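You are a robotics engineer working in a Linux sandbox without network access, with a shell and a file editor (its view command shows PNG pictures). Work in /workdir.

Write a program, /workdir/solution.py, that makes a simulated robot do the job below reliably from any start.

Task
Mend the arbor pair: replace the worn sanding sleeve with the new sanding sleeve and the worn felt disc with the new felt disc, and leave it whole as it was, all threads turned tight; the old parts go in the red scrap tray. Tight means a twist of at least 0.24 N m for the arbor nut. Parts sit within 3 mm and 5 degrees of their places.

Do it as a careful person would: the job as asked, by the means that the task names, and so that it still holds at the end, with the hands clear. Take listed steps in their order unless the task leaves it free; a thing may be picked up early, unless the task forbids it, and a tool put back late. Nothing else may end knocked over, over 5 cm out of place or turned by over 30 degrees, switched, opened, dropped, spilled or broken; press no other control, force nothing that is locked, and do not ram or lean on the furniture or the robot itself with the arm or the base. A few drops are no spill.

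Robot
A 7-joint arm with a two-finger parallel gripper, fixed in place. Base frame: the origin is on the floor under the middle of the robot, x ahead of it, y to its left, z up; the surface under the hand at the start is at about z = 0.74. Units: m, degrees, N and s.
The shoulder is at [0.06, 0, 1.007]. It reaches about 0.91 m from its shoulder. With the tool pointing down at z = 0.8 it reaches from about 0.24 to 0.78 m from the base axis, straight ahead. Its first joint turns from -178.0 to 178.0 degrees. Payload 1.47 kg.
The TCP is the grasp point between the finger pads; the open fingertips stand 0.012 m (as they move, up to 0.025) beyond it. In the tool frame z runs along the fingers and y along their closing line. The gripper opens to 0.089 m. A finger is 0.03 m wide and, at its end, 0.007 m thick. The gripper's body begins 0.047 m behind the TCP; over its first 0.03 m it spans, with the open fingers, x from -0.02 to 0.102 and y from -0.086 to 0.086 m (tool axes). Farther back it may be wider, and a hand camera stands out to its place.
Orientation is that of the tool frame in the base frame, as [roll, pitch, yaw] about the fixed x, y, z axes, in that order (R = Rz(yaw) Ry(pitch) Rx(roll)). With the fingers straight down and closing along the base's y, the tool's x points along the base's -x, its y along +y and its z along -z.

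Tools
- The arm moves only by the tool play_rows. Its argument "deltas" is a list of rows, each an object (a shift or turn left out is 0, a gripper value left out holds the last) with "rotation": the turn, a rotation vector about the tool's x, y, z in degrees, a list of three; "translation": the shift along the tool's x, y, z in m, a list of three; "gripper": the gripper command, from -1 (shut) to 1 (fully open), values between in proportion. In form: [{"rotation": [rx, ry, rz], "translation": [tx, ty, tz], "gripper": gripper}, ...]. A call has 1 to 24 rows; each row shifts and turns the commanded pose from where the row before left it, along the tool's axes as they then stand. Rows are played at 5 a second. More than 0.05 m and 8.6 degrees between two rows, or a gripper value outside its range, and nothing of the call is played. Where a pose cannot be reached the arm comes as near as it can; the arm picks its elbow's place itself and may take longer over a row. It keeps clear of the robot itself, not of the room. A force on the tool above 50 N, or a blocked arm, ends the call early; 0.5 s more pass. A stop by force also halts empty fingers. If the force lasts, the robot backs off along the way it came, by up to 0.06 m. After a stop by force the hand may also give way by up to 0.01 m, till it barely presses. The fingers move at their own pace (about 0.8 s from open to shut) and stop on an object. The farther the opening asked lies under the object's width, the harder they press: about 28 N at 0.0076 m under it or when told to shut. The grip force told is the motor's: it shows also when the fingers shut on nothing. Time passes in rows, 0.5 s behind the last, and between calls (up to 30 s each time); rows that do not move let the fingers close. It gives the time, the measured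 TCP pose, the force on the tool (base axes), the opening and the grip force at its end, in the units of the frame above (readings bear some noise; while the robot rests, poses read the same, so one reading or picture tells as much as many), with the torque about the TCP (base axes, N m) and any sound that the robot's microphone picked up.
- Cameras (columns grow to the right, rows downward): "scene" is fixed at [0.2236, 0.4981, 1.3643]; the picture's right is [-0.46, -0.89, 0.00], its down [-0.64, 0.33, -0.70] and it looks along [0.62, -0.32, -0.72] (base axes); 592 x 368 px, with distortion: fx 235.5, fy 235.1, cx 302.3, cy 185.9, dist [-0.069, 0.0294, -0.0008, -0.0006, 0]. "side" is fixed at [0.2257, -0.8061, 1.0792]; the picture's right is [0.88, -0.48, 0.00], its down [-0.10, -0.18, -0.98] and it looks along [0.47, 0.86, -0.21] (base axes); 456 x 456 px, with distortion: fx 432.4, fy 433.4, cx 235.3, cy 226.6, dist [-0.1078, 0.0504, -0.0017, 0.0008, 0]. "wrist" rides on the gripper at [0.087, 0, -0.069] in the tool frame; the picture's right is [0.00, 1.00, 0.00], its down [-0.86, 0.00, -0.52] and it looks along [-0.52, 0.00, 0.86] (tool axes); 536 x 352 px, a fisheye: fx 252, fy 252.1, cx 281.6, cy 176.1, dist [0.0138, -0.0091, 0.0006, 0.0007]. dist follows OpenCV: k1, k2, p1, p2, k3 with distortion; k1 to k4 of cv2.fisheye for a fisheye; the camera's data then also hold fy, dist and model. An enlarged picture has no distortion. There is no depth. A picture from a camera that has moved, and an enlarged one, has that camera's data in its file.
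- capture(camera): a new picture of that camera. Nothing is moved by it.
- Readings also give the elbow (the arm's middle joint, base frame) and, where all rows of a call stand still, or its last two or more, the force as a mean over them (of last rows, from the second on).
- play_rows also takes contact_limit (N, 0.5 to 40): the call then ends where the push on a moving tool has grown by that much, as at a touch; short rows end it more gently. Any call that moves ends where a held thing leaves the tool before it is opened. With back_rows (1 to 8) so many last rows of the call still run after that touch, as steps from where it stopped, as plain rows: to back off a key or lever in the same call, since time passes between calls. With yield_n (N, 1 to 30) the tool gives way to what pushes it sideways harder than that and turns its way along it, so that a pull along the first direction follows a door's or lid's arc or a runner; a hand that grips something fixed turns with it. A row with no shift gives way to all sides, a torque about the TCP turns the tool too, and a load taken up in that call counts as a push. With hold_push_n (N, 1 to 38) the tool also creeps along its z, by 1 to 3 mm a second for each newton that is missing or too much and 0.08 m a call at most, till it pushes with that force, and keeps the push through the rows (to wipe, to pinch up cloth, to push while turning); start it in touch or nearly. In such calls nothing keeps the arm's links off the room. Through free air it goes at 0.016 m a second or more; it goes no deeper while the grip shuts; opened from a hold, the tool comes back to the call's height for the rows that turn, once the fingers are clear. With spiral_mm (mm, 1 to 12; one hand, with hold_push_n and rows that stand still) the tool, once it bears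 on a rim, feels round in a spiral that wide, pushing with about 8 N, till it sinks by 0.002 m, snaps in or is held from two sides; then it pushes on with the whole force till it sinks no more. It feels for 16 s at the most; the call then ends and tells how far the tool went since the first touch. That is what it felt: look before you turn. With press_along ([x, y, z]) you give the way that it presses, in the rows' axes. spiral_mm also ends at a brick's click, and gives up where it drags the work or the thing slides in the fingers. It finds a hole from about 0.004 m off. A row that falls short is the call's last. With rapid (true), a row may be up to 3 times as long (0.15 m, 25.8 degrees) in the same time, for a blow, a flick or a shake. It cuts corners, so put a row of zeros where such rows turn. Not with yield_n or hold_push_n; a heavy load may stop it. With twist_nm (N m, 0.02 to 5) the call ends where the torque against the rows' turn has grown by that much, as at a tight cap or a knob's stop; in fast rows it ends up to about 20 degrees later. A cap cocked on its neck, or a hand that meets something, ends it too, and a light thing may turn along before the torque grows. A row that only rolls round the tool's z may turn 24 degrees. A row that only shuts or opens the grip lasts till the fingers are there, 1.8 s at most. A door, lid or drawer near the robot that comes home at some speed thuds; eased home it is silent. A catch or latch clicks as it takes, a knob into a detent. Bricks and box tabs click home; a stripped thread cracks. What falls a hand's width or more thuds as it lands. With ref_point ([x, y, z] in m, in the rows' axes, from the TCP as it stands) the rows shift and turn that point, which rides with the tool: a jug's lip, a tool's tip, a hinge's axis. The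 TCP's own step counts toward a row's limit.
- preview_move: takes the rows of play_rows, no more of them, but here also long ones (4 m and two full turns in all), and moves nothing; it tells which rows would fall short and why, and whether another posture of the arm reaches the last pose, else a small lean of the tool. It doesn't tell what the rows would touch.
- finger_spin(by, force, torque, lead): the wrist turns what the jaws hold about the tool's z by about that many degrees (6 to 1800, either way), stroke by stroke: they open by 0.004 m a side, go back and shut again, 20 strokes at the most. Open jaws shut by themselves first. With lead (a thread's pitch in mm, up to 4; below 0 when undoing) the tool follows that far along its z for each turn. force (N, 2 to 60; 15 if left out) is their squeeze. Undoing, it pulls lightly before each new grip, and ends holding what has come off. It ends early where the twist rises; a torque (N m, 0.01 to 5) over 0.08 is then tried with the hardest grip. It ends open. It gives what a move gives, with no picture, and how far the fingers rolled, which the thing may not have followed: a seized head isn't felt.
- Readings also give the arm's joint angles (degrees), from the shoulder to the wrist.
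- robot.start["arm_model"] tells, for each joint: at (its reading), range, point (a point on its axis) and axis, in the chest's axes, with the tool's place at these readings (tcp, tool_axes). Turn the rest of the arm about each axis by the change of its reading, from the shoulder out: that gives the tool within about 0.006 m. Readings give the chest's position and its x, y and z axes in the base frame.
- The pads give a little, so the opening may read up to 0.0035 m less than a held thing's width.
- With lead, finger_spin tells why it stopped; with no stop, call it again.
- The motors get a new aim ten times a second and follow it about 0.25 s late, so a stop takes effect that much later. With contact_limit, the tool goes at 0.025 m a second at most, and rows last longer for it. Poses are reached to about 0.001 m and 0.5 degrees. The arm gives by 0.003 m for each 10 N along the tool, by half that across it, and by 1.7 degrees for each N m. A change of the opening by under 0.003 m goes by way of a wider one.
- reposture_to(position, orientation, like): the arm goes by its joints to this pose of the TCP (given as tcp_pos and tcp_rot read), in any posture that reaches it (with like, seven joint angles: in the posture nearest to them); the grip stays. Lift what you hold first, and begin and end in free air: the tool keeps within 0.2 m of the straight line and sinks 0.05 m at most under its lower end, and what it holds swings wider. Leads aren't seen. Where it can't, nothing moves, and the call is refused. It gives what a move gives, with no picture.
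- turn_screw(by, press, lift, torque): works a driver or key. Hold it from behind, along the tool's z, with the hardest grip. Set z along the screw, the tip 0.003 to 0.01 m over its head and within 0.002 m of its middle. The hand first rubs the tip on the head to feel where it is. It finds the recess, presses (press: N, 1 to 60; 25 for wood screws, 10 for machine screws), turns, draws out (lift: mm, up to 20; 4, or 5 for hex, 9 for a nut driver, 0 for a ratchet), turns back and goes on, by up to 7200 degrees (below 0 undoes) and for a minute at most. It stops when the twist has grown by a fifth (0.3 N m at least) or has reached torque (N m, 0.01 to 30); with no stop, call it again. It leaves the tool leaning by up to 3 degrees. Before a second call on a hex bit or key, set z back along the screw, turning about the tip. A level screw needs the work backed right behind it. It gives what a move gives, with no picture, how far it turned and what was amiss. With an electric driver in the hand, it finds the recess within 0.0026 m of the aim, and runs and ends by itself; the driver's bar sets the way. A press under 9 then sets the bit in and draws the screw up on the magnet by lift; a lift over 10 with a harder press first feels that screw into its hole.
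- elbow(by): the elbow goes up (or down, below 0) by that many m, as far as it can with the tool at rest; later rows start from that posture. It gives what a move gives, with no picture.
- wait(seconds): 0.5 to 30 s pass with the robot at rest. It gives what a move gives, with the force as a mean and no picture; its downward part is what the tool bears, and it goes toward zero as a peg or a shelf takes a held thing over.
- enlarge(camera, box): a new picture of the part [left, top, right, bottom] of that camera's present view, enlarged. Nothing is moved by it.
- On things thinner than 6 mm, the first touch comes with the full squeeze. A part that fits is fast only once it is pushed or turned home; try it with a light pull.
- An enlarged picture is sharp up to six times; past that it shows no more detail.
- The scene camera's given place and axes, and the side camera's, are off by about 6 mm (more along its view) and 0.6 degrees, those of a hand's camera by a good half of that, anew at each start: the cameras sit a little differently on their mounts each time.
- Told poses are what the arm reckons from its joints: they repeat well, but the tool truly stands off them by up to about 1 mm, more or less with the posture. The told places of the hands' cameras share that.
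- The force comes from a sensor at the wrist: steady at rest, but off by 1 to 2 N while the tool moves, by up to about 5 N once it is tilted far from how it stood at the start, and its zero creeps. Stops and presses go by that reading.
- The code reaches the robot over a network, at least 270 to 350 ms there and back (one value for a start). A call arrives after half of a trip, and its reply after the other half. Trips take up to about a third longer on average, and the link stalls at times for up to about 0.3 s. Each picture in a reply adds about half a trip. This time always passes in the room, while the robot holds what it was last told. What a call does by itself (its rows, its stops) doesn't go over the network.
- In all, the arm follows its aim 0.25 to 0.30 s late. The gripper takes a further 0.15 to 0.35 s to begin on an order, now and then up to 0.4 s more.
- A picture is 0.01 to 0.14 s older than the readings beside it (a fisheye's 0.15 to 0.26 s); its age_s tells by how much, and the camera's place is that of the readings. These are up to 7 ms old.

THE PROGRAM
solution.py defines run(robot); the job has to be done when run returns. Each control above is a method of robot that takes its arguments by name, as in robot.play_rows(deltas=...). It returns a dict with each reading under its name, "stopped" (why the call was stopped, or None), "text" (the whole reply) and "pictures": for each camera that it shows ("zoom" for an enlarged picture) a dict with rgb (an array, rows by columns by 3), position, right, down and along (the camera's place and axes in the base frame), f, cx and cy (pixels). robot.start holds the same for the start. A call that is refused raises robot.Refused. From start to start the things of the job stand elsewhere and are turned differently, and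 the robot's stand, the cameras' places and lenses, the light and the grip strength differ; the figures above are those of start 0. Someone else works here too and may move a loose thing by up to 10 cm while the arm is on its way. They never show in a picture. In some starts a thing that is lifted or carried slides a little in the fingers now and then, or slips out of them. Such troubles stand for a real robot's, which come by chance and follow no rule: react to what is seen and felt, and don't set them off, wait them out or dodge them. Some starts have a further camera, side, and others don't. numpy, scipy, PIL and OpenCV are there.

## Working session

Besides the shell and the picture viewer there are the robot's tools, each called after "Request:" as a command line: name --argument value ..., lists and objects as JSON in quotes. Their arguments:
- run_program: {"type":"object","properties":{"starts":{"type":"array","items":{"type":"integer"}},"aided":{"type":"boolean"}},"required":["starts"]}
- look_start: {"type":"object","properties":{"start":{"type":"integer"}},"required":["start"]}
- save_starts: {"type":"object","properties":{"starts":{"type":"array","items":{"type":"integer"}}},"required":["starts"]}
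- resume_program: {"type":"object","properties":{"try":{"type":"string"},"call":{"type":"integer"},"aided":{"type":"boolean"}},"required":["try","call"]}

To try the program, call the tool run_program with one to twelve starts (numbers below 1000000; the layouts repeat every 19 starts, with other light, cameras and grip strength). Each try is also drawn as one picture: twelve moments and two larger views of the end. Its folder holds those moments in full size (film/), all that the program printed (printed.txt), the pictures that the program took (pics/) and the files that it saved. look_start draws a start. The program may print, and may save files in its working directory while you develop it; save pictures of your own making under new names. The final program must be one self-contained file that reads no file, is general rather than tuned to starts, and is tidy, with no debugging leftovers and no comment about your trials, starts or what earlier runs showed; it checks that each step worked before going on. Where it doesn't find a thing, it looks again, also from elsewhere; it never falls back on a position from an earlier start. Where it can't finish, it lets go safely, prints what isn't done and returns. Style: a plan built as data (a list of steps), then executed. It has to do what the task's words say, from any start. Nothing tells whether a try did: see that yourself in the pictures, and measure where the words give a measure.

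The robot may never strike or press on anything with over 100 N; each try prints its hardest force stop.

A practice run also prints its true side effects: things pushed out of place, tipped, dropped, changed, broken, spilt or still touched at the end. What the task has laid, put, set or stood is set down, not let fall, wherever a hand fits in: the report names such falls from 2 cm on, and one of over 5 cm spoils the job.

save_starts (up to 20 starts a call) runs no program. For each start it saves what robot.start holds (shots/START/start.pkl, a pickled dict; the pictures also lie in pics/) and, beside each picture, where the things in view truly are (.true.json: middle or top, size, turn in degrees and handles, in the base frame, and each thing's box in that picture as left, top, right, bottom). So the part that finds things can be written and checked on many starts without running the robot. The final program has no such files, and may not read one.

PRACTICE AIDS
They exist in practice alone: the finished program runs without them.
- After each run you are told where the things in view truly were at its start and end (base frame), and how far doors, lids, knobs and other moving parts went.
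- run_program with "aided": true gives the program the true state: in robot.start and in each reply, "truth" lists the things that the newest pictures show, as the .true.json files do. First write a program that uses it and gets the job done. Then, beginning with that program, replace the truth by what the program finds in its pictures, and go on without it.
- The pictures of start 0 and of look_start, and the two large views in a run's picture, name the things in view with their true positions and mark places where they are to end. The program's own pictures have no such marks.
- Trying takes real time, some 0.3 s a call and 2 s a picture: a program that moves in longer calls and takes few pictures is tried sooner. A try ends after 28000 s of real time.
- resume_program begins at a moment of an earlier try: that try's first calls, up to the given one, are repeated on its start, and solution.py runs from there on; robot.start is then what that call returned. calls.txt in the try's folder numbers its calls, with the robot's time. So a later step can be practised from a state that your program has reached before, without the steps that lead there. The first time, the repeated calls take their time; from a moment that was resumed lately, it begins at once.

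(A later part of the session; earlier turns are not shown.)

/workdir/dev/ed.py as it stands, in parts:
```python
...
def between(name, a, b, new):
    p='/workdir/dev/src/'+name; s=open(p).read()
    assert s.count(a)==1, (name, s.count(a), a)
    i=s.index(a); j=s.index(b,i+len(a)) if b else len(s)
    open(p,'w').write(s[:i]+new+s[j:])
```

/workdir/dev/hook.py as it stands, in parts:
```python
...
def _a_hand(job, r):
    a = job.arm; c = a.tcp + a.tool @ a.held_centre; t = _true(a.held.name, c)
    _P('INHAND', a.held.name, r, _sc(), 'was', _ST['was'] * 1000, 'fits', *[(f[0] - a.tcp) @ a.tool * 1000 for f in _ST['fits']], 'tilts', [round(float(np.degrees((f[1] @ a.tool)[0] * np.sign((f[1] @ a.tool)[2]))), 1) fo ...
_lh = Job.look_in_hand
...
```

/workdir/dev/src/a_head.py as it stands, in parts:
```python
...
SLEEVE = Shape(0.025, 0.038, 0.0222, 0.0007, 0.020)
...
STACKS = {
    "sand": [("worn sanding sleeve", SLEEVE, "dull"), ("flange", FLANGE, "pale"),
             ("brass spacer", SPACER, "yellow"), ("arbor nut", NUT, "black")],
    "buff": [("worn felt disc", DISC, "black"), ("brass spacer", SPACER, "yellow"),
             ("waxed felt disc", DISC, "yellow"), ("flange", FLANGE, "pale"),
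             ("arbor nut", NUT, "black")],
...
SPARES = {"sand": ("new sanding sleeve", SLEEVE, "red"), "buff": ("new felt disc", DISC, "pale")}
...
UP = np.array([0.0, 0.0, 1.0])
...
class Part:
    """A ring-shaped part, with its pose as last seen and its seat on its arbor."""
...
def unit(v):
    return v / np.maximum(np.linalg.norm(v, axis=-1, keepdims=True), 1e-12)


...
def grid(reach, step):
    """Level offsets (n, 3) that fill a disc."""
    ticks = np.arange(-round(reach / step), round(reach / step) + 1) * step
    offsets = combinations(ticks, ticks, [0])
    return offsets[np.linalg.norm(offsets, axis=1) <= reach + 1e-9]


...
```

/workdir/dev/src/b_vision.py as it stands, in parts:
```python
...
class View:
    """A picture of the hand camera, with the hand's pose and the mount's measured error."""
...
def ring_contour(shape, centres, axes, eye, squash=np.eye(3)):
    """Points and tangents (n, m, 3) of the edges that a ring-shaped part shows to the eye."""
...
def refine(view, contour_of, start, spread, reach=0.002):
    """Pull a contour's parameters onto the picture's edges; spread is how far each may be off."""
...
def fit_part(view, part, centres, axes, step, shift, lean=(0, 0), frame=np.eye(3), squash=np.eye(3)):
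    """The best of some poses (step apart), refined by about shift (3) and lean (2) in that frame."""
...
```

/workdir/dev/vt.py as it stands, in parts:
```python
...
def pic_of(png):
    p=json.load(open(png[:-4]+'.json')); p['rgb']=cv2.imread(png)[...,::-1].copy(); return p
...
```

```bash
cd /workdir; cat > dev/t7.py <<'E'
exec(open('/workdir/dev/vt.py').read())
import os,collections
SH={n:s for st in STACKS.values() for n,s,c in st}; SH.update({n:s for n,s,c in SPARES.values()})
def load(run):
    ms=pickle.load(open(run+'/meta.pkl','rb')); fs=sorted(f for f in glob.glob(run+'/pics/*.png') if not os.path.basename(f).startswith('000_'))
    fs.sort(key=lambda f:int(os.path.basename(f).split('_')[0]))
    for m in ms:
        if m['n']<len(fs) and 'zoom' in fs[m['n']]:
            m['file']=fs[m['n']]; yield m
def vw(m): return View(pic_of(m['file']),m['tcp'],m['tool'],m['opening'],m['mount'],m['grey'])
def contour2(shape,c,ax,eye,d,sq):
    out=[]
    for k in range(len(c)):
        p,t=ring_contour(shape,c[k:k+1],ax[k:k+1],eye,sq[k])
        rad=p[0]-c[k]; rad-= (rad@ax[k])[:,None]*ax[k]; rad=unit(rad)
        dd=np.r_[[d[k,0]]*48,[d[k,1]]*24,[d[k,2]]*20,[d[k,3]]*(p.shape[1]-92)]
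        out.append((p[0]+rad*dd[:,None],t[0]))
    return np.array([o[0] for o in out]),np.array([o[1] for o in out])
if __name__=='__main__' and len(sys.argv)>1 and sys.argv[1]=='go':
    res=collections.defaultdict(list)
    for run in sorted(glob.glob('/workdir/runs/012_*')):
        for m in load(run):
            t=m['truth']
            if not t or t['tilt']>0 : continue
            sh=SH[m['part']]; v=vw(m)
            if m['kind']=='inspect':
                c=m['centre'].copy()
                if np.linalg.norm(c-t['centre'])>0.002: continue
                if t['centre'][2]>0.741+sh.height/2: continue
                c[2]=0.74+sh.height/2
            else:
                c=m['fits'][0][0].copy(); 
                if abs(c[2]-t['centre'][2])>0.0012: continue
            def co(P):
                sq=np.array([v.tool@np.diag([1+p[6],1+p[7],1])@v.tool.T for p in P])
                return contour2(sh,c+np.c_[P[:,:2],0*P[:,0]],np.tile(UP,(len(P),1)),v.eye,P[:,2:6],sq)
            pin=1-m['opening']/0.05 if (m['kind']=='hand' and sh is SLEEVE) else 0
            sp=[.002,.002,.001,.001,.001,.001]+([0.04,0.0] if pin else [0,0])
            P=refine(v,co,[0,0,0,0,0,0,0,-pin],sp,0.0015)
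            e=(c+[P[0],P[1],0]-t['centre'])@v.tool
            res[m['part'],m['kind']].append([*e[:2]*1000,*P[2:6]*1000,P[6]*25,pin*25])
    for k in sorted(res):
        a=np.array(res[k]); print(k,len(a),'mean',a.mean(0),'sd',a.std(0))
E
python3 dev/t7.py go
```

```text
('arbor nut', 'hand') 7 mean [ 0.27  0.45 -0.06  0.03 -0.04 -0.17  0.    0.  ] sd [0.74 0.38 0.07 0.02 0.07 0.15 0.   0.  ]
('arbor nut', 'inspect') 23 mean [ 0.19  0.49  0.06  0.04  0.14 -0.11  0.    0.  ] sd [0.57 0.38 0.07 0.03 0.08 0.08 0.   0.  ]
('brass spacer', 'hand') 8 mean [ 0.36  0.57 -0.57  0.58 -0.01 -0.35  0.    0.  ] sd [0.33 0.28 0.08 0.02 0.05 0.24 0.   0.  ]
('brass spacer', 'inspect') 27 mean [ 0.89  0.18  0.02 -0.37 -0.37 -0.31  0.    0.  ] sd [0.53 0.34 0.08 0.05 0.08 0.14 0.   0.  ]
('flange', 'hand') 9 mean [-0.02  0.43 -0.6   0.58  0.03 -0.69  0.    0.  ] sd [0.72 0.33 0.18 0.03 0.2  0.24 0.   0.  ]
('flange', 'inspect') 22 mean [ 0.72  0.46 -0.07 -0.43 -0.53 -0.35  0.    0.  ] sd [0.51 0.38 0.12 0.02 0.11 0.1  0.   0.  ]
('new felt disc', 'hand') 5 mean [ 0.31  0.57 -0.06  0.3  -0.04 -0.25  0.    0.  ] sd [0.67 0.34 0.15 0.11 0.24 0.11 0.   0.  ]
('new felt disc', 'inspect') 7 mean [ 0.3   0.33  0.22 -0.46 -0.07 -0.25  0.    0.  ] sd [0.73 0.51 0.15 0.04 0.18 0.14 0.   0.  ]
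('new sanding sleeve', 'hand') 15 mean [ 0.21  0.26 -0.37  0.27  0.16 -0.1  -0.15  1.22] sd [0.72 0.34 0.32 0.73 0.45 0.17 0.26 0.49]
('new sanding sleeve', 'inspect') 26 mean [ 0.28 -0.05 -0.13 -0.53 -0.29 -0.57  0.    0.  ] sd [0.88 0.52 0.27 0.21 0.22 0.44 0.   0.  ]
('waxed felt disc', 'hand') 4 mean [ 0.07  1.03 -0.01  0.26 -0.02 -0.16  0.    0.  ] sd [0.77 0.22 0.27 0.17 0.19 0.14 0.   0.  ]
('waxed felt disc', 'inspect') 10 mean [ 0.79  0.73  0.1  -0.44 -0.21 -0.31  0.    0.  ] sd [0.38 0.47 0.11 0.03 0.11 0.12 0.   0.  ]
('worn felt disc', 'hand') 4 mean [ 0.91  0.2   0.04 -0.45 -0.46 -0.45  0.    0.  ] sd [0.65 0.22 0.1  0.05 0.08 0.09 0.   0.  ]
('worn sanding sleeve', 'hand') 7 mean [ 0.89  0.09 -0.19 -0.33 -0.37 -0.39 -0.17  0.8 ] sd [1.06 0.51 0.16 0.15 0.27 0.21 0.25 0.21]
```

```bash
cd /workdir; sed -n 160,168p runs/012_start7/calls.txt | cut -c1-200; cp solution.py dev/solution_012.py; cat > solution.py <<'E'
def run(robot):
    def g(w):
        r = robot.play_rows(deltas=[{"gripper": 2 * w / 0.0887 - 1}])
        r2 = robot.wait(seconds=1.0)
        return f"{w*1000:.1f}:{r['grip_width']*1000:.1f}/{r['finger_force']},{r2['grip_width']*1000:.1f}/{r2['finger_force']}"
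    for w in (0.049, 0.0485, 0.048, 0.0475, 0.047, 0.046, 0.045, 0.044, 0.043, 0.04):
        a = g(w); g(0.06); b = g(0.049); g(0.06)
        print(a, b)
E
```

```text
160 359.9 s play_rows
161 360.3 s enlarge
162 362.5 s play_rows
163 365.6 s play_rows
164 368.0 s play_rows
165 370.9 s play_rows
166 373.6 s play_rows
167 374.0 s enlarge
168 376.2 s play_rows
```

Request:
resume_program --try "012_start7" --call 163

```text
start 7: the program ran to its end; ended at 506 s after 80 calls; force stops 0; side effects: none; picture: runs/013_start7/film.png
truly, at the start (base frame, m): new sanding sleeve middle [0.571, -0.432, 0.759], turned -81.0 degrees; new felt disc middle [0.362, -0.46, 0.748], turned 47.0 degrees; waxed felt disc middle [0.353, -0.58, 0.804], turned -135.0 degrees; flange middle [0.452, -0.481, 0.81], turned -135.0 degrees; brass spacer middle [0.452, -0.481, 0.82], turned -135.0 degrees; flange middle [0.353, -0.58, 0.816], turned -135.0 degrees; brass spacer middle [0.353, -0.58, 0.79], turned -135.0 degrees; arbor nut middle [0.452, -0.481, 0.833], turned -135.0 degrees; arbor nut middle [0.353, -0.58, 0.827], turned -135.0 degrees; worn sanding sleeve middle [0.452, -0.481, 0.787], turned -135.0 degrees; worn felt disc middle [0.353, -0.58, 0.776], turned -135.0 degrees; arbor scrap top [0.203, -0.68, 0.744], turned -127.0 degrees
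truly, at the end (base frame, m): new sanding sleeve middle [0.571, -0.432, 0.759], turned -81.0 degrees; new felt disc middle [0.362, -0.46, 0.748], turned 47.0 degrees; waxed felt disc middle [0.353, -0.58, 0.804], turned -135.0 degrees; flange middle [0.3, -0.366, 0.744], turned -147.0 degrees; brass spacer middle [0.508, -0.345, 0.746], turned -64.0 degrees; flange middle [0.353, -0.58, 0.816], turned -135.0 degrees; brass spacer middle [0.353, -0.58, 0.79], turned -135.0 degrees; arbor nut middle [0.388, -0.362, 0.747], turned 148.0 degrees; arbor nut middle [0.353, -0.58, 0.827], turned -135.0 degrees; worn sanding sleeve middle [0.231, -0.644, 0.763], turned -145.0 degrees; worn felt disc middle [0.353, -0.58, 0.776], turned -135.0 degrees; arbor scrap top [0.203, -0.68, 0.744], turned -127.0 degrees; leaflet middle [0.561, -0.733, 0.873], turned -135.0 degrees; red scrap tray middle [0.203, -0.68, 0.76], turned -127.0 degrees
49.0:49.7/2.2,49.7/2.5 49.0:49.7/2.3,49.7/1.9
48.5:49.7/3.3,49.7/2.6 49.0:49.7/2.7,49.7/2.5
48.0:49.7/4.0,49.7/3.7 49.0:50.0/1.1,50.0/0.9
47.5:49.7/3.7,49.7/4.6 49.0:50.0/1.3,50.0/1.1
47.0:49.7/6.5,49.7/6.8 49.0:50.0/1.7,50.0/1.3
46.0:49.1/9.0,49.1/8.7 49.0:49.7/2.1,49.7/2.5
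45.0:49.1/11.4,49.1/11.1 49.0:49.7/3.1,49.7/2.1
44.0:49.1/13.3,49.1/13.7 49.0:50.0/1.1,50.0/1.6
43.0:49.1/15.7,49.1/15.8 49.0:50.0/1.5,50.0/1.6
40.0:48.9/22.3,48.9/22.7 49.0:50.0/2.3,50.0/2.1
```

```bash
cd /workdir; grep -h "STOP" runs/012_start*/ev.txt | sed 's/.*STOP //; s/row [0-9]*/row N/' | cut -c1-130 | sort | uniq -c; awk '/> fit/{f=1} f' runs/012_start15/ev.txt | head -24 | cut -c1-200
```

```text
     57 stopped in row N: it sank and bears again, or is held from two sides; the commanded pose is now the measured one 
    380 stopped in row N: the force on the tool changed by as much as was asked; the commanded pose now lies on the row's line, as far alo
      2 stopped in row N: the held thing left the tool; the commanded pose is now the measured one 
     10 stopped in row N: the torque grew by the amount asked; the commanded pose is now the measured one 
 136  303.4 > fit  new sanding sleeve
 136  303.4  > take new sanding sleeve
 136  303.4   CHOOSE [ 724.2 -389.5  784.5] turn 20 pitch 18.0 room 37.4
 137  308.3   . play 17   [ 725.2 -390.   833. ] [179.9, 17.9, 169.6] F [-0.2, -0.1, -0.1] Tz -0.02 w 0.0636 0.0 q7 147.1  
 137  308.3   > inspect new sanding sleeve
 138  308.3    . enlarge {'box': [188, 42, 382, 236]}
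 138  308.3   INSPECT new sanding sleeve True [0.84] [ 726.6 -388.9  759.3] slant 0.0 err [-1.4 -0.9  0.3] tilt 0
 138  308.3   CHOOSE [ 726.4 -388.6  784.5] turn 160 pitch -18.0 room 40.9
 138  308.3   > reach_round new sanding sleeve 
 139  310.7    . play 23   [ 724.3 -389.4  831.3] [-179.9, 14.2, -175.6] F [-0.5, 0.3, -0.6] Tz -0.02 w 0.0636 0.1 q7 138.0  
 140  311.8    . play 8   [ 722.9 -388.7  832. ] [179.7, 14.1, -175.2] F [-0.6, -0.1, -0.1] Tz -0.01 w 0.0636 0.0 q7 138.0  
 141  312.9    . play 7   [ 722.7 -388.7  831.7] [179.7, 14.1, -175.3] F [-0.6, -0.2, -0.4] Tz -0.01 w 0.0636 0.0 q7 138.0  
 142  314.0    . play 12 {'contact_limit': 6}  [ 721.6 -388.7  832. ] [179.0, 14.3, -175.4] F [-0.9, 0.0, -0.2] Tz -0.02 w 0.0636 0.1 q7 137.8  
 143  315.3    . play 7   [ 721.  -388.1  831.4] [178.9, 14.3, -175.5] F [-0.7, -0.3, -0.3] Tz 0.0 w 0.0636 0.0 q7 138.3  
 144  316.6    . play 7   [ 719.7 -387.9  830.7] [177.8, 14.5, -175.3] F [-0.6, -0.2, -0.4] Tz -0.02 w 0.0636 0.2 q7 136.8  
 145  318.5   . play 1  g-1.00 [ 720.  -387.4  831. ] [177.8, 14.5, -175.2] F [-0.7, 0.1, -0.7] Tz -0.02 w 0.0 21.2 q7 136.8  
 146  320.4   . play 1  g0.49 [ 720.  -387.5  830.9] [177.8, 14.5, -175.2] F [-0.7, -0.1, -0.6] Tz -0.01 w 0.066 0.1 q7 136.8  
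 147  321.5   . play 7   [ 719.4 -386.2  830.9] [177.4, 14.4, -175.4] F [-0.5, 0.1, -0.3] Tz -0.02 w 0.066 0.0 q7 136.6  
 147  321.5   EXC take Lost('the fingers did not close round the new sanding sleeve')
 148  322.6  . play 1  g0.49 [ 719.4 -386.4  831.1] [177.4, 14.5, -175.4] F [-0.6, 0.4, -0.2] Tz -0.03 w 0.066 0.1 q7 136.6  
 148  322.6  > take new sanding sleeve
 148  322.6   CHOOSE [ 726.4 -388.6  784.5] turn 160 pitch -18.0 room 40.9
 149  323.7   . play 11   [ 718.9 -385.2  831.9] [177.1, 14.5, -175.0] F [-0.6, 0.0, 0.0] Tz 0.0 w 0.066 0.1 q7 136.5  
 149  323.7   > inspect new sanding sleeve
```

```bash
cd /workdir; awk '/> fit  new felt/{f=1} f' runs/012_start3/ev.txt | head -42 | cut -c1-200; grep -c spiral runs/012_start*/ev.txt
```

```text
 399  833.8 > fit  new felt disc
 399  833.8  > take new felt disc
 399  833.8   CHOOSE [ 651.3 -441.8  769. ] turn 170 pitch -18.0 room 13.8
 400  837.8   . play 13   [ 650.4 -440.6  813.4] [-179.9, -17.8, -46.4] F [-0.3, -0.2, 0.5] Tz 0.0 w 0.0722 0.0 q7 21.5  
 400  837.8   > inspect new felt disc
 401  837.8    . enlarge {'box': [198, 117, 382, 301]}
 401  837.8   INSPECT new felt disc True [0.86] [ 649.5 -438.9  748.2] slant 0.0 err [0.5 1.1 0.2] tilt 0
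 401  837.8   CHOOSE [ 649.6 -439.1  768.6] turn 170 pitch -15.0 room 11.5
 401  837.8   > reach_round new felt disc 
 402  840.2    . play 5   [ 649.4 -439.3  790.2] [180.0, -15.0, -46.4] F [-0.2, 0.0, 0.7] Tz -0.02 w 0.0722 0.0 q7 20.5  
 403  842.9    . play 9 {'contact_limit': 6}  [ 649.5 -438.7  768.7] [180.0, -15.0, -46.4] F [-0.1, 0.0, 0.4] Tz -0.02 w 0.0722 0.0 q7 20.8  
 404  844.8   . play 1  g-1.00 [ 649.5 -438.7  768.8] [180.0, -15.0, -46.4] F [-0.1, 0.0, 0.6] Tz -0.01 w 0.057 27.4 q7 20.8  
 404  844.8   > lift
 405  847.7    . play 10 {'contact_limit': 10}  [ 649.3 -439.1  798.2] [180.0, -15.0, -46.4] F [-0.2, -0.1, 0.2] Tz 0.0 w 0.057 28.1 q7 20.2  
 405  847.7  > set_down  
 405  847.7   CHOOSE [ 620.2 -285.5  769.3] turn 90 pitch -16.0 room 20.0
 406  851.2   . play 13   [ 619.9 -285.4  800.8] [-179.9, -15.8, -116.9] F [-0.6, -0.3, 0.6] Tz -0.01 w 0.057 27.7 q7 103.6  
 407  853.9   . play 9 {'contact_limit': 3.5}  [ 620.3 -285.3  777.2] [-179.9, -15.8, -116.9] F [-0.6, -0.3, 0.6] Tz 0.0 w 0.057 27.4 q7 104.3  
 408  856.7   . play 17 {'contact_limit': 3.5}  [ 620.5 -285.6  768.9] [-179.9, -15.8, -116.9] F [-0.6, -0.5, 1.2] Tz -0.01 w 0.057 27.9 q7 104.4 STOP stopped in row 10: the force on the tool changed 
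 409  858.4   . play 15 {'contact_limit': 2.5}  [ 620.6 -285.5  768.9] [-179.9, -15.7, -116.8] F [-0.7, -0.1, 0.9] Tz 0.0 w 0.057 27.7 q7 104.3 STOP stopped in row 4: the force on the tool changed by 
 410  860.0   . play 1  g0.62 [ 620.4 -285.7  769. ] [179.7, -16.0, -117.2] F [-0.5, -0.2, 0.7] Tz 0.0 w 0.0722 0.1 q7 104.6  
 411  862.1   . play 6   [ 620.7 -285.4  805.3] [179.7, -16.0, -117.2] F [-0.6, -0.1, 0.7] Tz 0.0 w 0.0722 0.1 q7 103.4  
 412  864.1  . play 1  g0.67 [ 620.7 -285.3  805. ] [179.7, -16.0, -117.2] F [-0.4, -0.2, 0.7] Tz -0.02 w 0.074 0.1 q7 103.4  
 412  864.1  > take new felt disc
 412  864.1   CHOOSE [ 620.5 -285.9  767.8] turn 90 pitch 0.0 room 23.3
 413  866.2   . play 6   [ 620.5 -285.9  812.5] [-180.0, -0.2, -117.2] F [-0.3, 0.0, 0.5] Tz -0.02 w 0.074 0.2 q7 91.1  
 413  866.2   > inspect new felt disc
 414  866.2    . enlarge {'box': [192, 86, 388, 282]}
 414  866.2   INSPECT new felt disc True [0.82] [ 619.9 -285.9  748.2] slant 0.0 err [-0.1  0.1  0.2] tilt 0
 414  866.2   CHOOSE [ 619.9 -285.9  767.8] turn 90 pitch 0.0 room 23.0
 414  866.2   > reach_round new felt disc 
 415  868.6    . play 5   [ 620.1 -285.8  790.8] [-180.0, -0.2, -117.2] F [-0.1, -0.3, 0.3] Tz -0.02 w 0.074 0.0 q7 91.0  
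 416  871.2    . play 9 {'contact_limit': 6}  [ 619.7 -285.8  767.5] [-180.0, -0.2, -117.2] F [-0.4, -0.2, 0.4] Tz -0.02 w 0.074 0.1 q7 90.9  
 417  873.2   . play 1  g-1.00 [ 619.8 -285.8  767.7] [-180.0, -0.2, -117.2] F [-0.4, -0.1, 0.4] Tz -0.01 w 0.057 27.2 q7 90.9  
 417  873.2   > lift
 418  876.0    . play 10 {'contact_limit': 10}  [ 620.2 -285.4  798.1] [-180.0, -0.2, -117.2] F [-0.5, -0.3, 0.4] Tz -0.02 w 0.057 27.3 q7 90.8  
 418  876.0  > slide_on  
 419  879.9   . play 15   [ 423.4 -510.3  882.2] [-179.9, 0.1, -135.2] F [-0.4, -0.2, 0.2] Tz -0.03 w 0.057 27.9 q7 78.1  
 419  879.9   > look_in_hand
 420  879.9    . enlarge {'box': [183, 125, 401, 343]}
 420  879.9   INHAND new felt disc True [0.72, 0.74] was [-0.1 -0.  19.5] fits [-0.5  0.4 19.5] [-0.7  0.4 19.6] tilts [-1.2, -1.2] true [-0.6 -0.2 19.2] 0
 421  882.2   . play 4   [ 424.6 -509.5  876.3] [-179.9, 0.1, -135.1] F [-0.2, -0.3, 0.4] Tz -0.02 w 0.057 27.9 q7 78.2  
runs/012_start0/ev.txt:1
runs/012_start15/ev.txt:30
runs/012_start17/ev.txt:1
runs/012_start2/ev.txt:1
runs/012_start3/ev.txt:0
runs/012_start4/ev.txt:33
runs/012_start5/ev.txt:1
runs/012_start7/ev.txt:42
```

```bash
cd /workdir; awk '/> fit/{f=1} f' runs/012_start15/ev.txt | sed -n 25,52p | cut -c1-170; cat dev/src/d_bench.py
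```

```text
 150  323.7    . enlarge {'box': [179, 64, 363, 248]}
 150  323.7   INSPECT new sanding sleeve True [0.85] [ 725.9 -389.3  759.3] slant 0.0 err [-2.1 -1.3  0.3] tilt 0
 150  323.7   CHOOSE [ 725.6 -389.3  784.5] turn 20 pitch 18.0 room 37.6
 150  323.7   > reach_round new sanding sleeve 
 151  325.6    . play 20   [ 718.1 -383.4  831.6] [176.0, 14.8, -175.4] F [-0.2, -0.1, -0.3] Tz 0.0 w 0.066 0.1 q7 136.8  
 152  327.2    . play 4   [ 720.2 -383.9  826.6] [177.3, 15.2, -177.9] F [-0.5, -0.4, -0.2] Tz 0.0 w 0.066 0.0 q7 136.5  
 153  328.9    . play 4   [ 721.6 -385.3  824.1] [177.4, 15.8, 179.8] F [-0.4, -0.2, -0.2] Tz -0.01 w 0.066 0.0 q7 137.9  
 154  332.1    . play 11 {'contact_limit': 6}  [ 721.9 -384.8  792.6] [177.9, 16.0, 177.9] F [-0.4, 0.1, -0.6] Tz -0.02 w 0.066 0.0 q7 138.7  
 155  333.8    . play 4   [ 722.6 -385.7  791.6] [178.4, 16.3, 176.2] F [-0.4, -0.4, -0.5] Tz 0.0 w 0.066 0.1 q7 140.1  
 156  335.5    . play 4   [ 723.3 -386.9  789.7] [178.8, 16.5, 175.3] F [-0.2, -0.1, -0.2] Tz -0.02 w 0.066 0.0 q7 141.1  
 157  337.8   . play 1  g-1.00 [ 723.3 -386.9  789.8] [178.8, 16.5, 175.4] F [-0.2, 0.0, -0.5] Tz -0.02 w 0.049 27.3 q7 141.0  
 157  337.8   > lift
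 158  340.7    . play 10 {'contact_limit': 10}  [ 723.9 -387.5  819.5] [178.8, 16.5, 175.4] F [-0.7, -0.2, -0.3] Tz -0.01 w 0.049 26.8 q7 141.8  
 158  340.7  > set_down  
 158  340.7   CHOOSE [ 642.9 -292.3  790. ] turn 90 pitch 16.0 room 20.0
 159  344.2   . play 13   [ 635.7 -296.8  827.9] [179.2, 16.6, -112.8] F [-0.6, 0.2, -0.6] Tz 0.0 w 0.049 26.9 q7 71.6  
 160  345.9   . play 4   [ 637.5 -295.2  825.6] [179.1, 16.6, -113.3] F [-0.6, 0.3, -0.4] Tz 0.0 w 0.049 27.3 q7 72.2  
 161  347.6   . play 4   [ 639.  -294.7  824.5] [179.2, 16.6, -113.9] F [-0.8, 0.2, -0.4] Tz -0.02 w 0.049 26.7 q7 72.7  
 162  350.6   . play 10 {'contact_limit': 3.5}  [ 640.3 -292.7  800.3] [179.6, 16.3, -114.2] F [-0.5, 0.2, -0.4] Tz -0.01 w 0.049 26.9 q7 72.4  
 163  353.6   . play 17 {'contact_limit': 3.5}  [ 640.3 -293.   790.1] [179.5, 16.3, -114.8] F [-0.4, -0.2, 1.0] Tz 0.01 w 0.049 27.0 q7 72.4 STOP stopped in row 11: the 
 164  355.2   . play 16 {'contact_limit': 2.5}  [ 640.6 -292.8  790.4] [179.9, 15.9, -115.1] F [-0.4, 0.6, 0.2] Tz -0.01 w 0.049 27.3 q7 72.8 STOP stopped in row 4: the f
 165  356.7   . play 1  g0.44 [ 640.6 -292.7  790.3] [179.9, 15.9, -115.1] F [-0.5, 0.2, -0.7] Tz 0.0 w 0.0643 0.0 q7 72.8  
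 166  358.9   . play 6   [ 640.  -293.1  826.2] [179.9, 15.9, -115.1] F [-0.5, 0.8, -0.6] Tz -0.02 w 0.0643 0.0 q7 73.9  
 167  360.6  . play 1  g0.49 [ 640.5 -293.   826.5] [-179.9, 16.1, -115.0] F [-0.7, 0.3, -0.1] Tz -0.01 w 0.0663 0.1 q7 73.7  
 167  360.6  > take new sanding sleeve
 167  360.6   CHOOSE [ 641.6 -290.5  783.4] turn 90 pitch 0.0 room 43.1
 168  362.7   . play 6   [ 641.2 -290.8  833.9] [-179.9, 0.2, -116.5] F [-0.8, -0.1, -0.3] Tz 0.0 w 0.0663 0.0 q7 85.6  
 168  362.7   > inspect new sanding sleeve
# ---------------------------------------------------------------------------------- room to move
# A pose is [x, y, z, yaw, pitch] of the TCP: the camera looks along yaw, and with a pitch above
# zero the fingers lean that way too.

def tool_frames(poses):
    angles = np.stack([poses[..., 3], -poses[..., 4]], -1)
    return Rotation.from_euler("ZY", angles, degrees=True).as_matrix() * [-1, 1, -1]


def unwound(yaw, point):
    """The same yaw, counted so that the wrist gets there within its range."""
    return azimuth(point) + (yaw - azimuth(point) + 20) % 360 - 20


def raised(pose, by):
    return pose + np.array([0, 0, by, 0, 0])


def overreach(poses):
    """How far the wrist would have to stand beyond what the arm spans with ease."""
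    axis = tool_frames(poses)[..., 2]
    flange = poses[..., :3] - 0.247 * axis - SHOULDER
    along = (flange * axis).sum(-1)
    across = np.linalg.norm(flange - along[..., None] * axis, axis=-1)
    return np.hypot(along, across - 0.076) - 0.628


def within_reach(poses):
    """The poses, drawn in toward the shoulder as far as the arm needs."""
    poses = poses.copy()
    for _ in range(3):
        poses[..., :2] -= np.maximum(overreach(poses), 0)[..., None] * unit(poses[..., :2] - SHOULDER[:2])
    return poses


def hand_points(opening):
    """Points on the skin of the hand, in the tool frame."""
    tip, half = tip_length(opening), opening / 2
    fingers = [combinations([-0.015, 0, 0.015], [half + out, -half - out], [z]) for out, z in
               ((0, tip), (0.008, tip), (0.011, tip - 0.015), (0.014, tip - 0.032), (0.027, -0.028))]
    body = combinations(np.linspace(-0.02, 0.102, 8), np.linspace(-0.086, 0.086, 11), [-0.047])
    back = combinations(np.linspace(-0.045, 0.115, 4), np.linspace(-0.09, 0.09, 4), [-0.085])
    wrist = combinations([-0.07, 0, 0.07], [-0.07, 0, 0.07], [-0.15, -0.24])
    return np.vstack([*fingers, body, back, wrist])


def part_points(shape, centre, axis):
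    """Points on both rims of a part."""
    sideways = np.linalg.svd(axis[None])[2][1:]
    rim = shape.radius * heading(np.arange(0, 360, 30)).T @ sideways
    return np.vstack([centre + rim + side * shape.height * axis for side in (-0.5, 0.5)])


def box_distance(points, spot, size):
    """How far the points lie outside a rectangle, seen from above (below zero: inside)."""
    offset = points[..., :2] - spot.xy
    return np.maximum(np.abs(offset @ heading(spot.yaw)) - size[0] / 2,
                      np.abs(offset @ heading(spot.yaw + 90)) - size[1] / 2)


class Bench:
    """What stands on the table, as far as it is known."""

    def __init__(self):
        self.table = TABLE_GUESS
        self.plate = self.tray = self.leaflet = None
        self.arbors = {name: Arbor(name) for name in STACKS}

    def others(self, part):
        return [other for arbor in self.arbors.values() for other in arbor.parts.values()
                if other is not part and other.centre is not None]

    def seat_of(self, part, arbor):
        """Where the part's centre is when it sits in its place."""
        return at_height(arbor.xy, self.table + part.seat + part.shape.height / 2)

    def arbor_under(self, point):
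        """The arbor that a point is over, or None."""
        return next((arbor for arbor in self.arbors.values() if apart(arbor.xy, point) < 0.024), None)

    def floor_at(self, xy):
        if box_distance(xy, self.plate, PLATE_SIZE) < 0:
            return self.table + PLATE_SIZE[2]
        return self.table + TRAY_FLOOR * (box_distance(xy, self.tray, TRAY_SIZE) < 0)

    def leaflet_distance(self, points):
        """The leaflet stands like a tent."""
        if self.leaflet is None:
            return np.ones(points.shape[:-1])
        length, depth, height = LEAFLET_SIZE
        offset = points[..., :2] - self.leaflet.xy
        out, up = unit(np.array([height, depth / 2]))
        roof = (np.abs(offset @ heading(self.leaflet.yaw) - depth / 2) - depth / 2) * out
        return np.maximum(roof + (points[..., 2] - self.table) * up,
                          np.abs(offset @ heading(self.leaflet.yaw + 90)) - length / 2) - 0.004

    def clearance(self, poses, hull, part=None):
        """For each pose, the least gap between a hull (tool frame) and all things but that part."""
        points = poses[:, None, :3] + np.einsum("nij,mj->nmi", tool_frames(poses), hull)
        z = points[..., 2] - self.table
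        gaps = [z + 0.02 * (hull[:, 2] > -0.04), self.leaflet_distance(points)]
        posts = [(other.centre, other.shape.radius + other.shape.height / 2 * np.hypot(*other.axis[:2]),
                  other.centre[2] + half_extent(other.shape, other.axis) - self.table)
                 for other in self.others(part)]
        if self.plate is not None:
            gaps.append(np.maximum(box_distance(points, self.plate, PLATE_SIZE), z - PLATE_SIZE[2]))
            gaps.append(np.maximum(box_distance(points, self.plate, (PLATE_SIZE[0] + 0.045, 0.025)), z - 0.012))
            for arbor in self.arbors.values():
                posts += [(arbor.xy, 0.01, arbor.tip), (arbor.xy, 0.025, STACK_FOOT)]
            posts.append((self.arbors["sand"].xy, SLEEVE.bore, STACK_FOOT + SLEEVE.height))
        if self.tray is not None:
            wall = np.abs(box_distance(points, self.tray, TRAY_SIZE) + TRAY_WALL / 2) - TRAY_WALL / 2
            gaps.append(np.maximum(wall, z - TRAY_SIZE[2]))
        for xy, radius, top in posts:
            gaps.append(np.maximum(np.linalg.norm(points[..., :2] - xy[:2], axis=-1) - radius, z - top))
        return np.min(gaps, (0, 2))

    def choose(self, poses, costs, hull, part):
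        """The cheapest of some poses, counting reach, the wrist's range and a lack of room."""
        turns = poses[:, 3] - np.degrees(np.arctan2(poses[:, 1] - SHOULDER[1], poses[:, 0] - SHOULDER[0]))
        usable = (turns > TURN_RANGE[0] - 1) & (turns < TURN_RANGE[1] + 1)
        usable &= (overreach(poses) < 0) & (overreach(raised(poses, 0.05)) < 0.003)
        poses, costs = poses[usable], (costs + 0.02 * np.abs(turns - 90))[usable]
        order, best, lowest = costs.argsort(), None, np.inf
        for first in range(0, len(order), 200):
            batch = order[first:first + 200]
            if costs[batch[0]] >= lowest:
                break
            room = self.clearance(poses[batch], hull, part)
            totals = costs[batch] + 700 * np.maximum(0.013 - room, 0) + 8000 * np.maximum(0.004 - room, 0)
            if totals.min() < lowest:
                best, lowest = poses[batch[totals.argmin()]], totals.min()
        if best is None:
            raise GiveUp(f"the place for the {part.name} is out of reach")
        return best

    def route(self, start, goal, hull, part):
        """Poses from start to goal that keep low, but over everything in the way."""
        def polar(pose):
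            return np.array([apart(pose, SHOULDER), azimuth(pose), *pose[2:]])

        span = max(apart(start, goal) / 0.012, np.abs(goal[3:] - start[3:]).max() / 6)
        path = np.linspace(polar(start), polar(goal), int(span) + 2)
        path[:, :2] = SHOULDER[:2] + path[:, :1] * heading(path[:, 1]).T
        path[:, 2] = min(start[2], goal[2])
        for _ in range(40):
            path = within_reach(path)
            lowest = path[:, 2] + (tool_frames(path)[:, 2] @ hull.T).min(1)
            tight = (self.clearance(path, hull, part) < 0.014) | (lowest < self.table + 0.03)
            if not tight.any():
                break
            path[tight, 2] += 0.007
        along = np.r_[0, np.cumsum(np.hypot(*np.diff(path[:, :2], axis=0).T) + 0.002)]
        path[[0, -1], 2] = np.maximum(path[[0, -1], 2], [start[2], goal[2]])
        peaks = np.max([np.roll(np.pad(path[:, 2], 1), shift)[1:-1] for shift in (-1, 0, 1)], 0)
        path[:, 2] = (peaks - 0.8 * np.abs(along[:, None] - along)).max(1)
        return np.vstack([within_reach(path), goal])
```

```bash
cd /workdir; python3 - <<'E'
import pickle
s=pickle.load(open('shots/15/start.pkl','rb'))
m=s['arm_model']; print(type(m), m.keys() if isinstance(m,dict) else len(m))
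import json; print(json.dumps(m,default=lambda a:a.tolist())[:1500])
E
ls dev
```

```text
<class 'dict'> dict_keys(['at', 'range', 'point', 'axis', 'slides', 'tcp', 'tool_axes'])
{"at": [-46.76, -11.74, 30.38, 111.94, 6.09, 78.36, 162.16], "range": [[-175.0, 175.0], [-116.0, 118.0], [-175.0, 175.0], [-3.0, 181.0], [-175.0, 175.0], [-95.0, 178.0], [-175.0, 175.0]], "point": [[0.06, 0.0, 0.0], [0.06, 0.0, 0.0], [0.0192, 0.0434, 0.2869], [0.0689, 0.0293, 0.2961], [0.405, -0.0722, 0.302], [0.405, -0.0722, 0.302], [0.4771, -0.0957, 0.2049]], "axis": [[0.0, 0.0, 1.0], [0.7285, 0.6851, 0.0], [-0.1393, 0.1482, 0.9791], [0.2892, 0.9517, -0.1029], [0.9305, -0.3048, -0.2031], [0.3115, 0.9503, 0.001], [-0.001, 0.0014, -1.0]], "slides": [false, false, false, false, false, false, false], "tcp": [0.477, -0.0955, 0.0551], "tool_axes": [[-1.0, 0.0054, 0.001], [0.0054, 1.0, 0.0014], [-0.001, 0.0014, -1.0]]}
all_scene0.png
all_scene1.png
all_wrist0.png
all_wrist1.png
build.sh
core.py
ed.py
hook.py
lib0.py
m.png
mont.py
solution_012.py
src
t1.py
t2.py
t3.py
t4.py
t5.py
t6.py
t7.py
vt.py
```

```bash
cd /workdir; python3 - <<'E'
import numpy as np,glob
np.set_printoptions(suppress=True,precision=2,linewidth=160)
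for f in sorted(glob.glob('runs/012_*/inn.txt')):
    a=np.loadtxt(f); p=np.linalg.norm(a[:,1:4],axis=1); r=np.linalg.norm(a[:,4:7],axis=1)
    print(f,len(a),'pos',np.percentile(p,[50,90,99,100]),'rot',np.percentile(r,[50,90,99,100]))
a=np.vstack([np.loadtxt(f) for f in glob.glob('runs/012_*/inn.txt') if '15' not in f])
for lo,hi in ((0,.002),(.002,.02),(.02,.06),(.06,.15),(.15,.3),(.3,2)):
    s=a[(a[:,0]>=lo)&(a[:,0]<hi)]; print(lo,hi,len(s),'mean',s[:,1:7].mean(0),'sd',s[:,1:7].std(0))
E
grep -n "TRAY\|STOCK table" runs/012_start*/ev.txt | cut -c1-170 | sed 's/runs.012_//' | head -40
```

```text
runs/012_start0/inn.txt 219 pos [0.52 0.9  1.34 3.89] rot [0.23 0.35 0.49 0.54]
runs/012_start15/inn.txt 171 pos [ 0.76  6.43 46.86 47.75] rot [  0.26   2.9  127.54 127.65]
runs/012_start17/inn.txt 214 pos [0.55 1.   2.01 4.4 ] rot [0.22 0.36 0.58 0.61]
runs/012_start2/inn.txt 213 pos [0.54 0.91 1.45 3.49] rot [0.22 0.39 0.51 0.53]
runs/012_start3/inn.txt 217 pos [0.6  1.02 1.48 1.75] rot [0.27 0.38 0.61 0.63]
runs/012_start4/inn.txt 168 pos [0.69 1.27 5.16 6.31] rot [0.24 0.44 0.75 1.11]
runs/012_start5/inn.txt 212 pos [0.6  1.04 2.05 7.48] rot [0.23 0.38 0.57 0.99]
runs/012_start7/inn.txt 193 pos [0.61 1.1  3.87 6.62] rot [0.25 0.42 0.6  0.96]
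0 0.002 112 mean [-0.01 -0.03 -0.02  0.02 -0.02  0.03] sd [0.37 0.44 0.41 0.14 0.15 0.16]
0.002 0.02 372 mean [ 0.04  0.01 -0.04  0.01  0.02 -0.  ] sd [0.35 0.35 0.43 0.14 0.17 0.16]
0.02 0.06 592 mean [-0.01  0.02 -0.05  0.02  0.01  0.  ] sd [0.41 0.39 0.63 0.15 0.15 0.16]
0.06 0.15 125 mean [-0.22 -0.03 -0.11  0.02  0.02  0.01] sd [0.62 0.68 0.75 0.15 0.14 0.17]
0.15 0.3 205 mean [-0.06  0.02 -0.15  0.02  0.02  0.02] sd [0.5  0.45 0.55 0.16 0.16 0.17]
0.3 2 30 mean [-0.    0.05 -0.17  0.    0.02  0.  ] sd [0.72 0.71 0.64 0.13 0.15 0.21]
start0/ev.txt:16:  13   23.0  STOCK table 0.74 grey [137.1 131.5 127.5] mount [0. 0. 0.] [0. 0. 0.] scores [0.8, 0.96, 0.85]
start0/ev.txt:40:  32   72.3  STOCK table 0.74 grey [137.1 131.5 127.5] mount [ 0.4  3.4 -4.3] [-0. -1. -0.] scores [0.8, 0.96, 0.85]
start0/ev.txt:204: 142  329.5  TRAY [ 693.  -285.8] 81.7 0.65 [0.693, -0.288, 0.744] -98.0
start0/ev.txt:578: 393  908.8  TRAY [ 693.1 -294.5] 79.4 0.57 [0.693, -0.288, 0.744] -98.0
start15/ev.txt:16:  13   19.8  STOCK table 0.74 grey [156.4 154.4 148.9] mount [0. 0. 0.] [0. 0. 0.] scores [0.79, 0.96, 0.84]
start15/ev.txt:39:  31   63.1  STOCK table 0.7403 grey [156.4 154.4 148.9] mount [-6.6 -1.9  2.6] [1. 2. 0.] scores [0.79, 0.97, 0.84]
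start15/ev.txt:185: 127  284.1  TRAY [ 221.2 -708.5] 74.5 0.64 [0.224, -0.709, 0.744] -104.0
start17/ev.txt:16:  13   18.3  STOCK table 0.74 grey [121.6 135.7 147.8] mount [0. 0. 0.] [0. 0. 0.] scores [0.83, 0.94, 0.89]
start17/ev.txt:39:  31   61.2  STOCK table 0.7402 grey [121.6 135.7 147.8] mount [-1.   0.9 -3.6] [ 1. -2. -0.] scores [0.83, 0.94, 0.89]
start17/ev.txt:190: 132  284.9  TRAY [ 236.5 -725.4] 45.6 0.62 [0.24, -0.729, 0.744] -134.0
start17/ev.txt:592: 399  862.8  TRAY [ 239.3 -727.2] 48.2 0.67 [0.24, -0.729, 0.744] -134.0
start2/ev.txt:16:  13   19.9  STOCK table 0.74 grey [157.2 142.2 136.6] mount [0. 0. 0.] [0. 0. 0.] scores [0.84, 0.98, 0.83]
start2/ev.txt:39:  31   65.2  STOCK table 0.7402 grey [157.2 142.2 136.6] mount [-3.2  3.4  0.1] [ 0.  2. -0.] scores [0.84, 0.98, 0.83]
start2/ev.txt:205: 143  320.1  TRAY [ 638.3 -261.2] 66.7 0.58 [0.638, -0.267, 0.744] -115.0
start2/ev.txt:599: 404  906.5  TRAY [ 637.6 -270. ] 66.6 0.62 [0.639, -0.267, 0.744] -115.0
start3/ev.txt:16:  13   17.6  STOCK table 0.74 grey [145.4 144.7 144.1] mount [0. 0. 0.] [0. 0. 0.] scores [0.81, 0.96, 0.87]
start3/ev.txt:39:  31   60.7  STOCK table 0.7402 grey [145.4 144.7 144.1] mount [-2.1 -5.3  1.9] [ 1. -0.  0.] scores [0.81, 0.96, 0.87]
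start3/ev.txt:185: 129  277.2  TRAY [ 339.1 -667.4] 63.7 0.64 [0.339, -0.669, 0.744] -118.0
start3/ev.txt:578: 390  816.3  TRAY [ 340.  -671.3] 64.1 0.63 [0.339, -0.669, 0.744] -118.0
start4/ev.txt:16:  13   18.4  STOCK table 0.74 grey [123.2 126.6 132.1] mount [0. 0. 0.] [0. 0. 0.] scores [0.76, 0.95, 0.84]
start4/ev.txt:39:  31   63.3  STOCK table 0.7411 grey [123.2 126.6 132.1] mount [ 2.1 -2.4 -6.1] [1. 4. 0.] scores [0.76, 0.95, 0.84]
start4/ev.txt:185: 127  284.1  TRAY [ 271.7 -668. ] 60.6 0.55 [0.275, -0.669, 0.744] -119.0
start5/ev.txt:16:  13   20.0  STOCK table 0.74 grey [151.1 148.1 140. ] mount [0. 0. 0.] [0. 0. 0.] scores [0.82, 0.99, 0.8]
start5/ev.txt:39:  31   63.1  STOCK table 0.7394 grey [151.1 148.1 140. ] mount [ 2.  -3.4 -0.4] [1. 1. 0.] scores [0.82, 0.99, 0.8]
start5/ev.txt:220: 150  332.4  TRAY [ 464.  -249.5] 96.2 0.65 [0.463, -0.25, 0.744] -82.0
start5/ev.txt:591: 400  880.7  TRAY [ 465.5 -249.9] 97.8 0.58 [0.463, -0.25, 0.744] -82.0
start7/ev.txt:16:  13   18.5  STOCK table 0.74 grey [144.2 141.9 141.4] mount [0. 0. 0.] [0. 0. 0.] scores [0.84, 0.97, 0.86]
start7/ev.txt:39:  31   64.2  STOCK table 0.7401 grey [144.2 141.9 141.4] mount [-4.2 -0.8 -2.3] [3. 9. 0.] scores [0.84, 0.97, 0.86]
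start7/ev.txt:222: 148  332.2  TRAY [ 205.5 -679.3] 53.1 0.56 [0.203, -0.68, 0.744] -127.0
```

```bash
cd /workdir; cat > dev/t8.py <<'E'
exec(open('/workdir/dev/t7.py').read())
res=collections.defaultdict(list)
for run in sorted(glob.glob('/workdir/runs/01[12]_*')):
    if not os.path.exists(run+'/meta.pkl'): continue
    for m in load(run):
        t=m['truth']
        if m['kind']!='hand' or not t: continue
        sh0=SH[m['part']]; v=vw(m); tr=(t['centre']-v.tcp)@v.tool
        if sh0 is SLEEVE and m['opening']<0.048: continue
        pinch=np.clip(1-m['opening']/0.05,0,.08)*(sh0 is SLEEVE); sq=v.tool@np.diag([1,1-pinch,1])@v.tool.T
        for d in (0,0.0003):
            part=Part('',sh0._replace(radius=sh0.radius-d),None,None)
            centre,axis=v.tcp+v.tool@m['was'],v.tool@m['was_axis']
            line = centre + np.arange(-0.006, 0.0061, 0.0007)[:, None] * v.tool[:, 0]
            fit = fit_part(v, part, line, axis, 0.001, (0.002, 0.001, 0.0002), (0, 1), v.tool, sq)
            shifts = grid(0.015, 0.0015)[:, [0, 2, 1]] @ v.tool.T
            leans = Rotation.from_rotvec(np.radians(np.arange(-36, 37, 6))[:, None] * v.tool[:, 1]).apply(axis)
            slid = fit_part(v, part, np.repeat(centre + shifts, len(leans), 0), np.tile(leans, (len(shifts), 1)), 0.0015, (0.003, 0.001, 0.003), (1, 4), v.tool, sq)
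            f,s=[((x.centre-v.tcp)@v.tool-tr)*1000 for x in (fit,slid)]
            moved=abs(tr[2]-m['was'][2])>0.0016 or t['tilt']>2
            if moved: print('moved',m['part'],d,(tr-m['was'])*1000,t['tilt'],'fit',f,'slid',s,round(fit.score,2),round(slid.score,2))
            else: res[m['part'].split()[-1],d].append([f[0],f[2],s[0],s[2],fit.score,slid.score-fit.score])
for k in sorted(res):
    a=np.array(res[k]); print(k,len(a),'mean',a.mean(0),'sd',a.std(0),'max',a[:,5].max().round(2))
E
time python3 dev/t8.py
```

```text
moved brass spacer 0 [-1.38 -1.1  -1.6 ] 0 fit [-0.04  0.79  1.59] slid [0.2  0.68 1.39] 0.79 0.79
moved brass spacer 0.0003 [-1.38 -1.1  -1.6 ] 0 fit [-0.05  0.8   1.58] slid [1.27 0.64 0.37] 0.79 0.8
moved waxed felt disc 0 [-0.27 -0.65  6.1 ] 2 fit [ 3.17  0.49 -6.07] slid [-0.62  0.63  1.33] 0.36 0.78
moved waxed felt disc 0.0003 [-0.27 -0.65  6.1 ] 2 fit [ 3.53  0.32 -6.07] slid [0.22 0.62 0.43] 0.39 0.79
moved new sanding sleeve 0 [ 1.24 -0.34 -2.21] 1 fit [-1.49  0.47  2.09] slid [-1.18  0.48  1.55] 0.79 0.79
moved new sanding sleeve 0.0003 [ 1.24 -0.34 -2.21] 1 fit [-1.27  0.48  1.94] slid [-0.56  0.49  0.93] 0.75 0.78
('disc', 0) 14 mean [ 0.42  0.09 -0.35  0.93  0.74  0.01] sd [0.66 0.56 0.6  0.52 0.05 0.02] max 0.05
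('disc', 0.0003) 14 mean [ 0.62 -0.04  0.5   0.06  0.75  0.01] sd [0.65 0.57 0.59 0.47 0.04 0.01] max 0.03
('flange', 0) 10 mean [ 0.1   0.07 -1.81  2.11  0.71  0.01] sd [0.72 0.66 0.83 0.65 0.03 0.02] max 0.04
('flange', 0.0003) 10 mean [ 0.21  0.04 -0.72  1.02  0.74  0.  ] sd [0.73 0.65 0.8  0.58 0.03 0.01] max 0.02
('nut', 0) 10 mean [ 0.17  0.06 -4.65  4.29  0.6   0.14] sd [0.66 0.57 0.66 0.5  0.02 0.02] max 0.17
('nut', 0.0003) 10 mean [ 0.16  0.01 -3.61  3.26  0.66  0.08] sd [0.64 0.57 0.72 0.46 0.02 0.03] max 0.11
('sleeve', 0) 14 mean [ 0.51  0.02 -0.37  1.54  0.73  0.03] sd [0.6  0.66 0.65 1.03 0.05 0.02] max 0.07
('sleeve', 0.0003) 14 mean [ 0.82 -0.17  0.25  0.91  0.73  0.01] sd [0.56 0.63 0.6  0.77 0.05 0.03] max 0.05
('spacer', 0) 9 mean [ 0.28  0.12 -0.24  0.73  0.77  0.01] sd [0.31 0.52 0.51 0.57 0.02 0.01] max 0.05
('spacer', 0.0003) 9 mean [ 0.39  0.07  0.98 -0.48  0.8   0.  ] sd [0.3  0.53 0.44 0.55 0.02 0.01] max 0.01
real	0m26.203s
user	0m24.346s
sys	0m1.666s
```

```bash
cd /workdir; cat dev/ed.py; grep -n "is SLEEVE\|is NUT\|is DISC\|squash" dev/src/*.py | cut -c1-150; cat > /tmp/e1.py <<'E'
exec(open('/workdir/dev/ed.py').read())
between('a_head','# hold: how far','# Each stack from', '''# hold: how far over the part's underside the fingertips grip it; squeeze: how far under its width
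# they are told to go (a hard grip makes a sleeve too oval for its drum); waist: its narrower foot.
Shape = namedtuple("Shape", "radius height bore bevel hold squeeze waist", defaults=(0,))
NUT = Shape(0.017, 0.015, 0.0052, 0.0003, 0.003, 0.034, 0.003)
SPACER = Shape(0.015, 0.012, 0.0058, 0.0007, 0.0015, 0.03)
FLANGE = Shape(0.025, 0.008, 0.0058, 0.0007, 0.0015, 0.05)
SLEEVE = Shape(0.025, 0.038, 0.0222, 0.0007, 0.020, 0.0032)
DISC = Shape(0.029, 0.016, 0.0058, 0.0010, 0.006, 0.007)

''')
E
cat dev/ed.py | head -0; python3 /tmp/e1.py; sed -n 14,28p dev/src/a_head.py
```

```text
def edit(name, *pairs):
    p='/workdir/dev/src/'+name; s=open(p).read()
    for a,b in zip(pairs[::2],pairs[1::2]):
        assert s.count(a)==1, (name, s.count(a), a)
        s=s.replace(a,b)
    open(p,'w').write(s)
def between(name, a, b, new):
    p='/workdir/dev/src/'+name; s=open(p).read()
    assert s.count(a)==1, (name, s.count(a), a)
    i=s.index(a); j=s.index(b,i+len(a)) if b else len(s)
    open(p,'w').write(s[:i]+new+s[j:])
dev/src/b_vision.py:103:def ring_contour(shape, centres, axes, eye, squash=np.eye(3)):
dev/src/b_vision.py:116:             (rim, limb * np.linspace(-0.95, 0.95, 20), -top + (0.003 if shape is NUT else 0), True),
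dev/src/b_vision.py:121:        radial = radius * (cos * near + sin * across) @ squash
dev/src/b_vision.py:165:def rate(view, part, centres, axes, tolerance, squash=np.eye(3)):
dev/src/b_vision.py:170:        points, tangents = ring_contour(shape, middle, along, view.eye, squash)
dev/src/b_vision.py:179:def fit_part(view, part, centres, axes, step, shift, lean=(0, 0), frame=np.eye(3), squash=np.eye(3)):
dev/src/b_vision.py:186:    best = rate(view, part, centres, axes, 0.6 * step, squash).argmax()
dev/src/b_vision.py:187:    params = refine(view, lambda p: ring_contour(part.shape, *poses(p), view.eye, squash), np.zeros(5),
dev/src/b_vision.py:190:    return Fit(centre[0], axis[0], float(rate(view, part, centre, axis, 0.0004, squash)[0]))
dev/src/f_job.py:130:        pinch = np.clip(1 - arm.opening / (2 * part.shape.radius), 0, 0.08) * (part.shape is SLEEVE)
dev/src/f_job.py:131:        squash = arm.tool @ np.diag([1 + pinch, 1 - pinch, 1]) @ arm.tool.T
dev/src/f_job.py:133:        fit = fit_part(view, part, line, axis, 0.001, (0.002, 0.001, 0.0002), (0, 1), arm.tool, squash)
dev/src/f_job.py:137:                        0.0015, (0.003, 0.001, 0.003), (1, 4), arm.tool, squash)
dev/src/f_job.py:308:        entry = part.seat + part.shape.height if part.shape is SLEEVE else arbor.tip
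# ---------------------------------------------------------------------------------- the job

# hold: how far over the part's underside the fingertips grip it.
Shape = namedtuple("Shape", "radius height bore bevel hold")
NUT = Shape(0.017, 0.015, 0.0052, 0.0003, 0.003)
SPACER = Shape(0.015, 0.012, 0.0058, 0.0007, 0.0015)
FLANGE = Shape(0.025, 0.008, 0.0058, 0.0007, 0.0015)
SLEEVE = Shape(0.025, 0.038, 0.0222, 0.0007, 0.020)
DISC = Shape(0.029, 0.016, 0.0058, 0.0010, 0.006)

# Each stack from the bottom up, as (name, shape, colour); the lowest part is the worn one.
STACKS = {
    "sand": [("worn sanding sleeve", SLEEVE, "dull"), ("flange", FLANGE, "pale"),
             ("brass spacer", SPACER, "yellow"), ("arbor nut", NUT, "black")],
    "buff": [("worn felt disc", DISC, "black"), ("brass spacer", SPACER, "yellow"),Traceback (most recent call last):
  File "/tmp/e1.py", line 2, in <module>
    between('a_head','# hold: how far','# Each stack from', '''# hold: how far over the part's underside the fingertips grip it; squeeze: how far under its width
    ~~~~~~~^^^^^^^^^^^^^^^^^^^^^^^^^^^^^^^^^^^^^^^^^^^^^^^^^^^^^^^^^^^^^^^^^^^^^^^^^^^^^^^^^^^^^^^^^^^^^^^^^^^^^^^^^^^^^^^^^^^^^^^^^^^^^^^^^^^^^^^^^^^^^^^^^^^^^^
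    # they are told to go (a hard grip makes a sleeve too oval for its drum); waist: its narrower foot.
    ^^^^^^^^^^^^^^^^^^^^^^^^^^^^^^^^^^^^^^^^^^^^^^^^^^^^^^^^^^^^^^^^^^^^^^^^^^^^^^^^^^^^^^^^^^^^^^^^^^^
    ...<6 lines>...
    
    
    ''')
    ^^^^
  File "<string>", line 8, in between
FileNotFoundError: [Errno 2] No such file or directory: '/workdir/dev/src/a_head'
```

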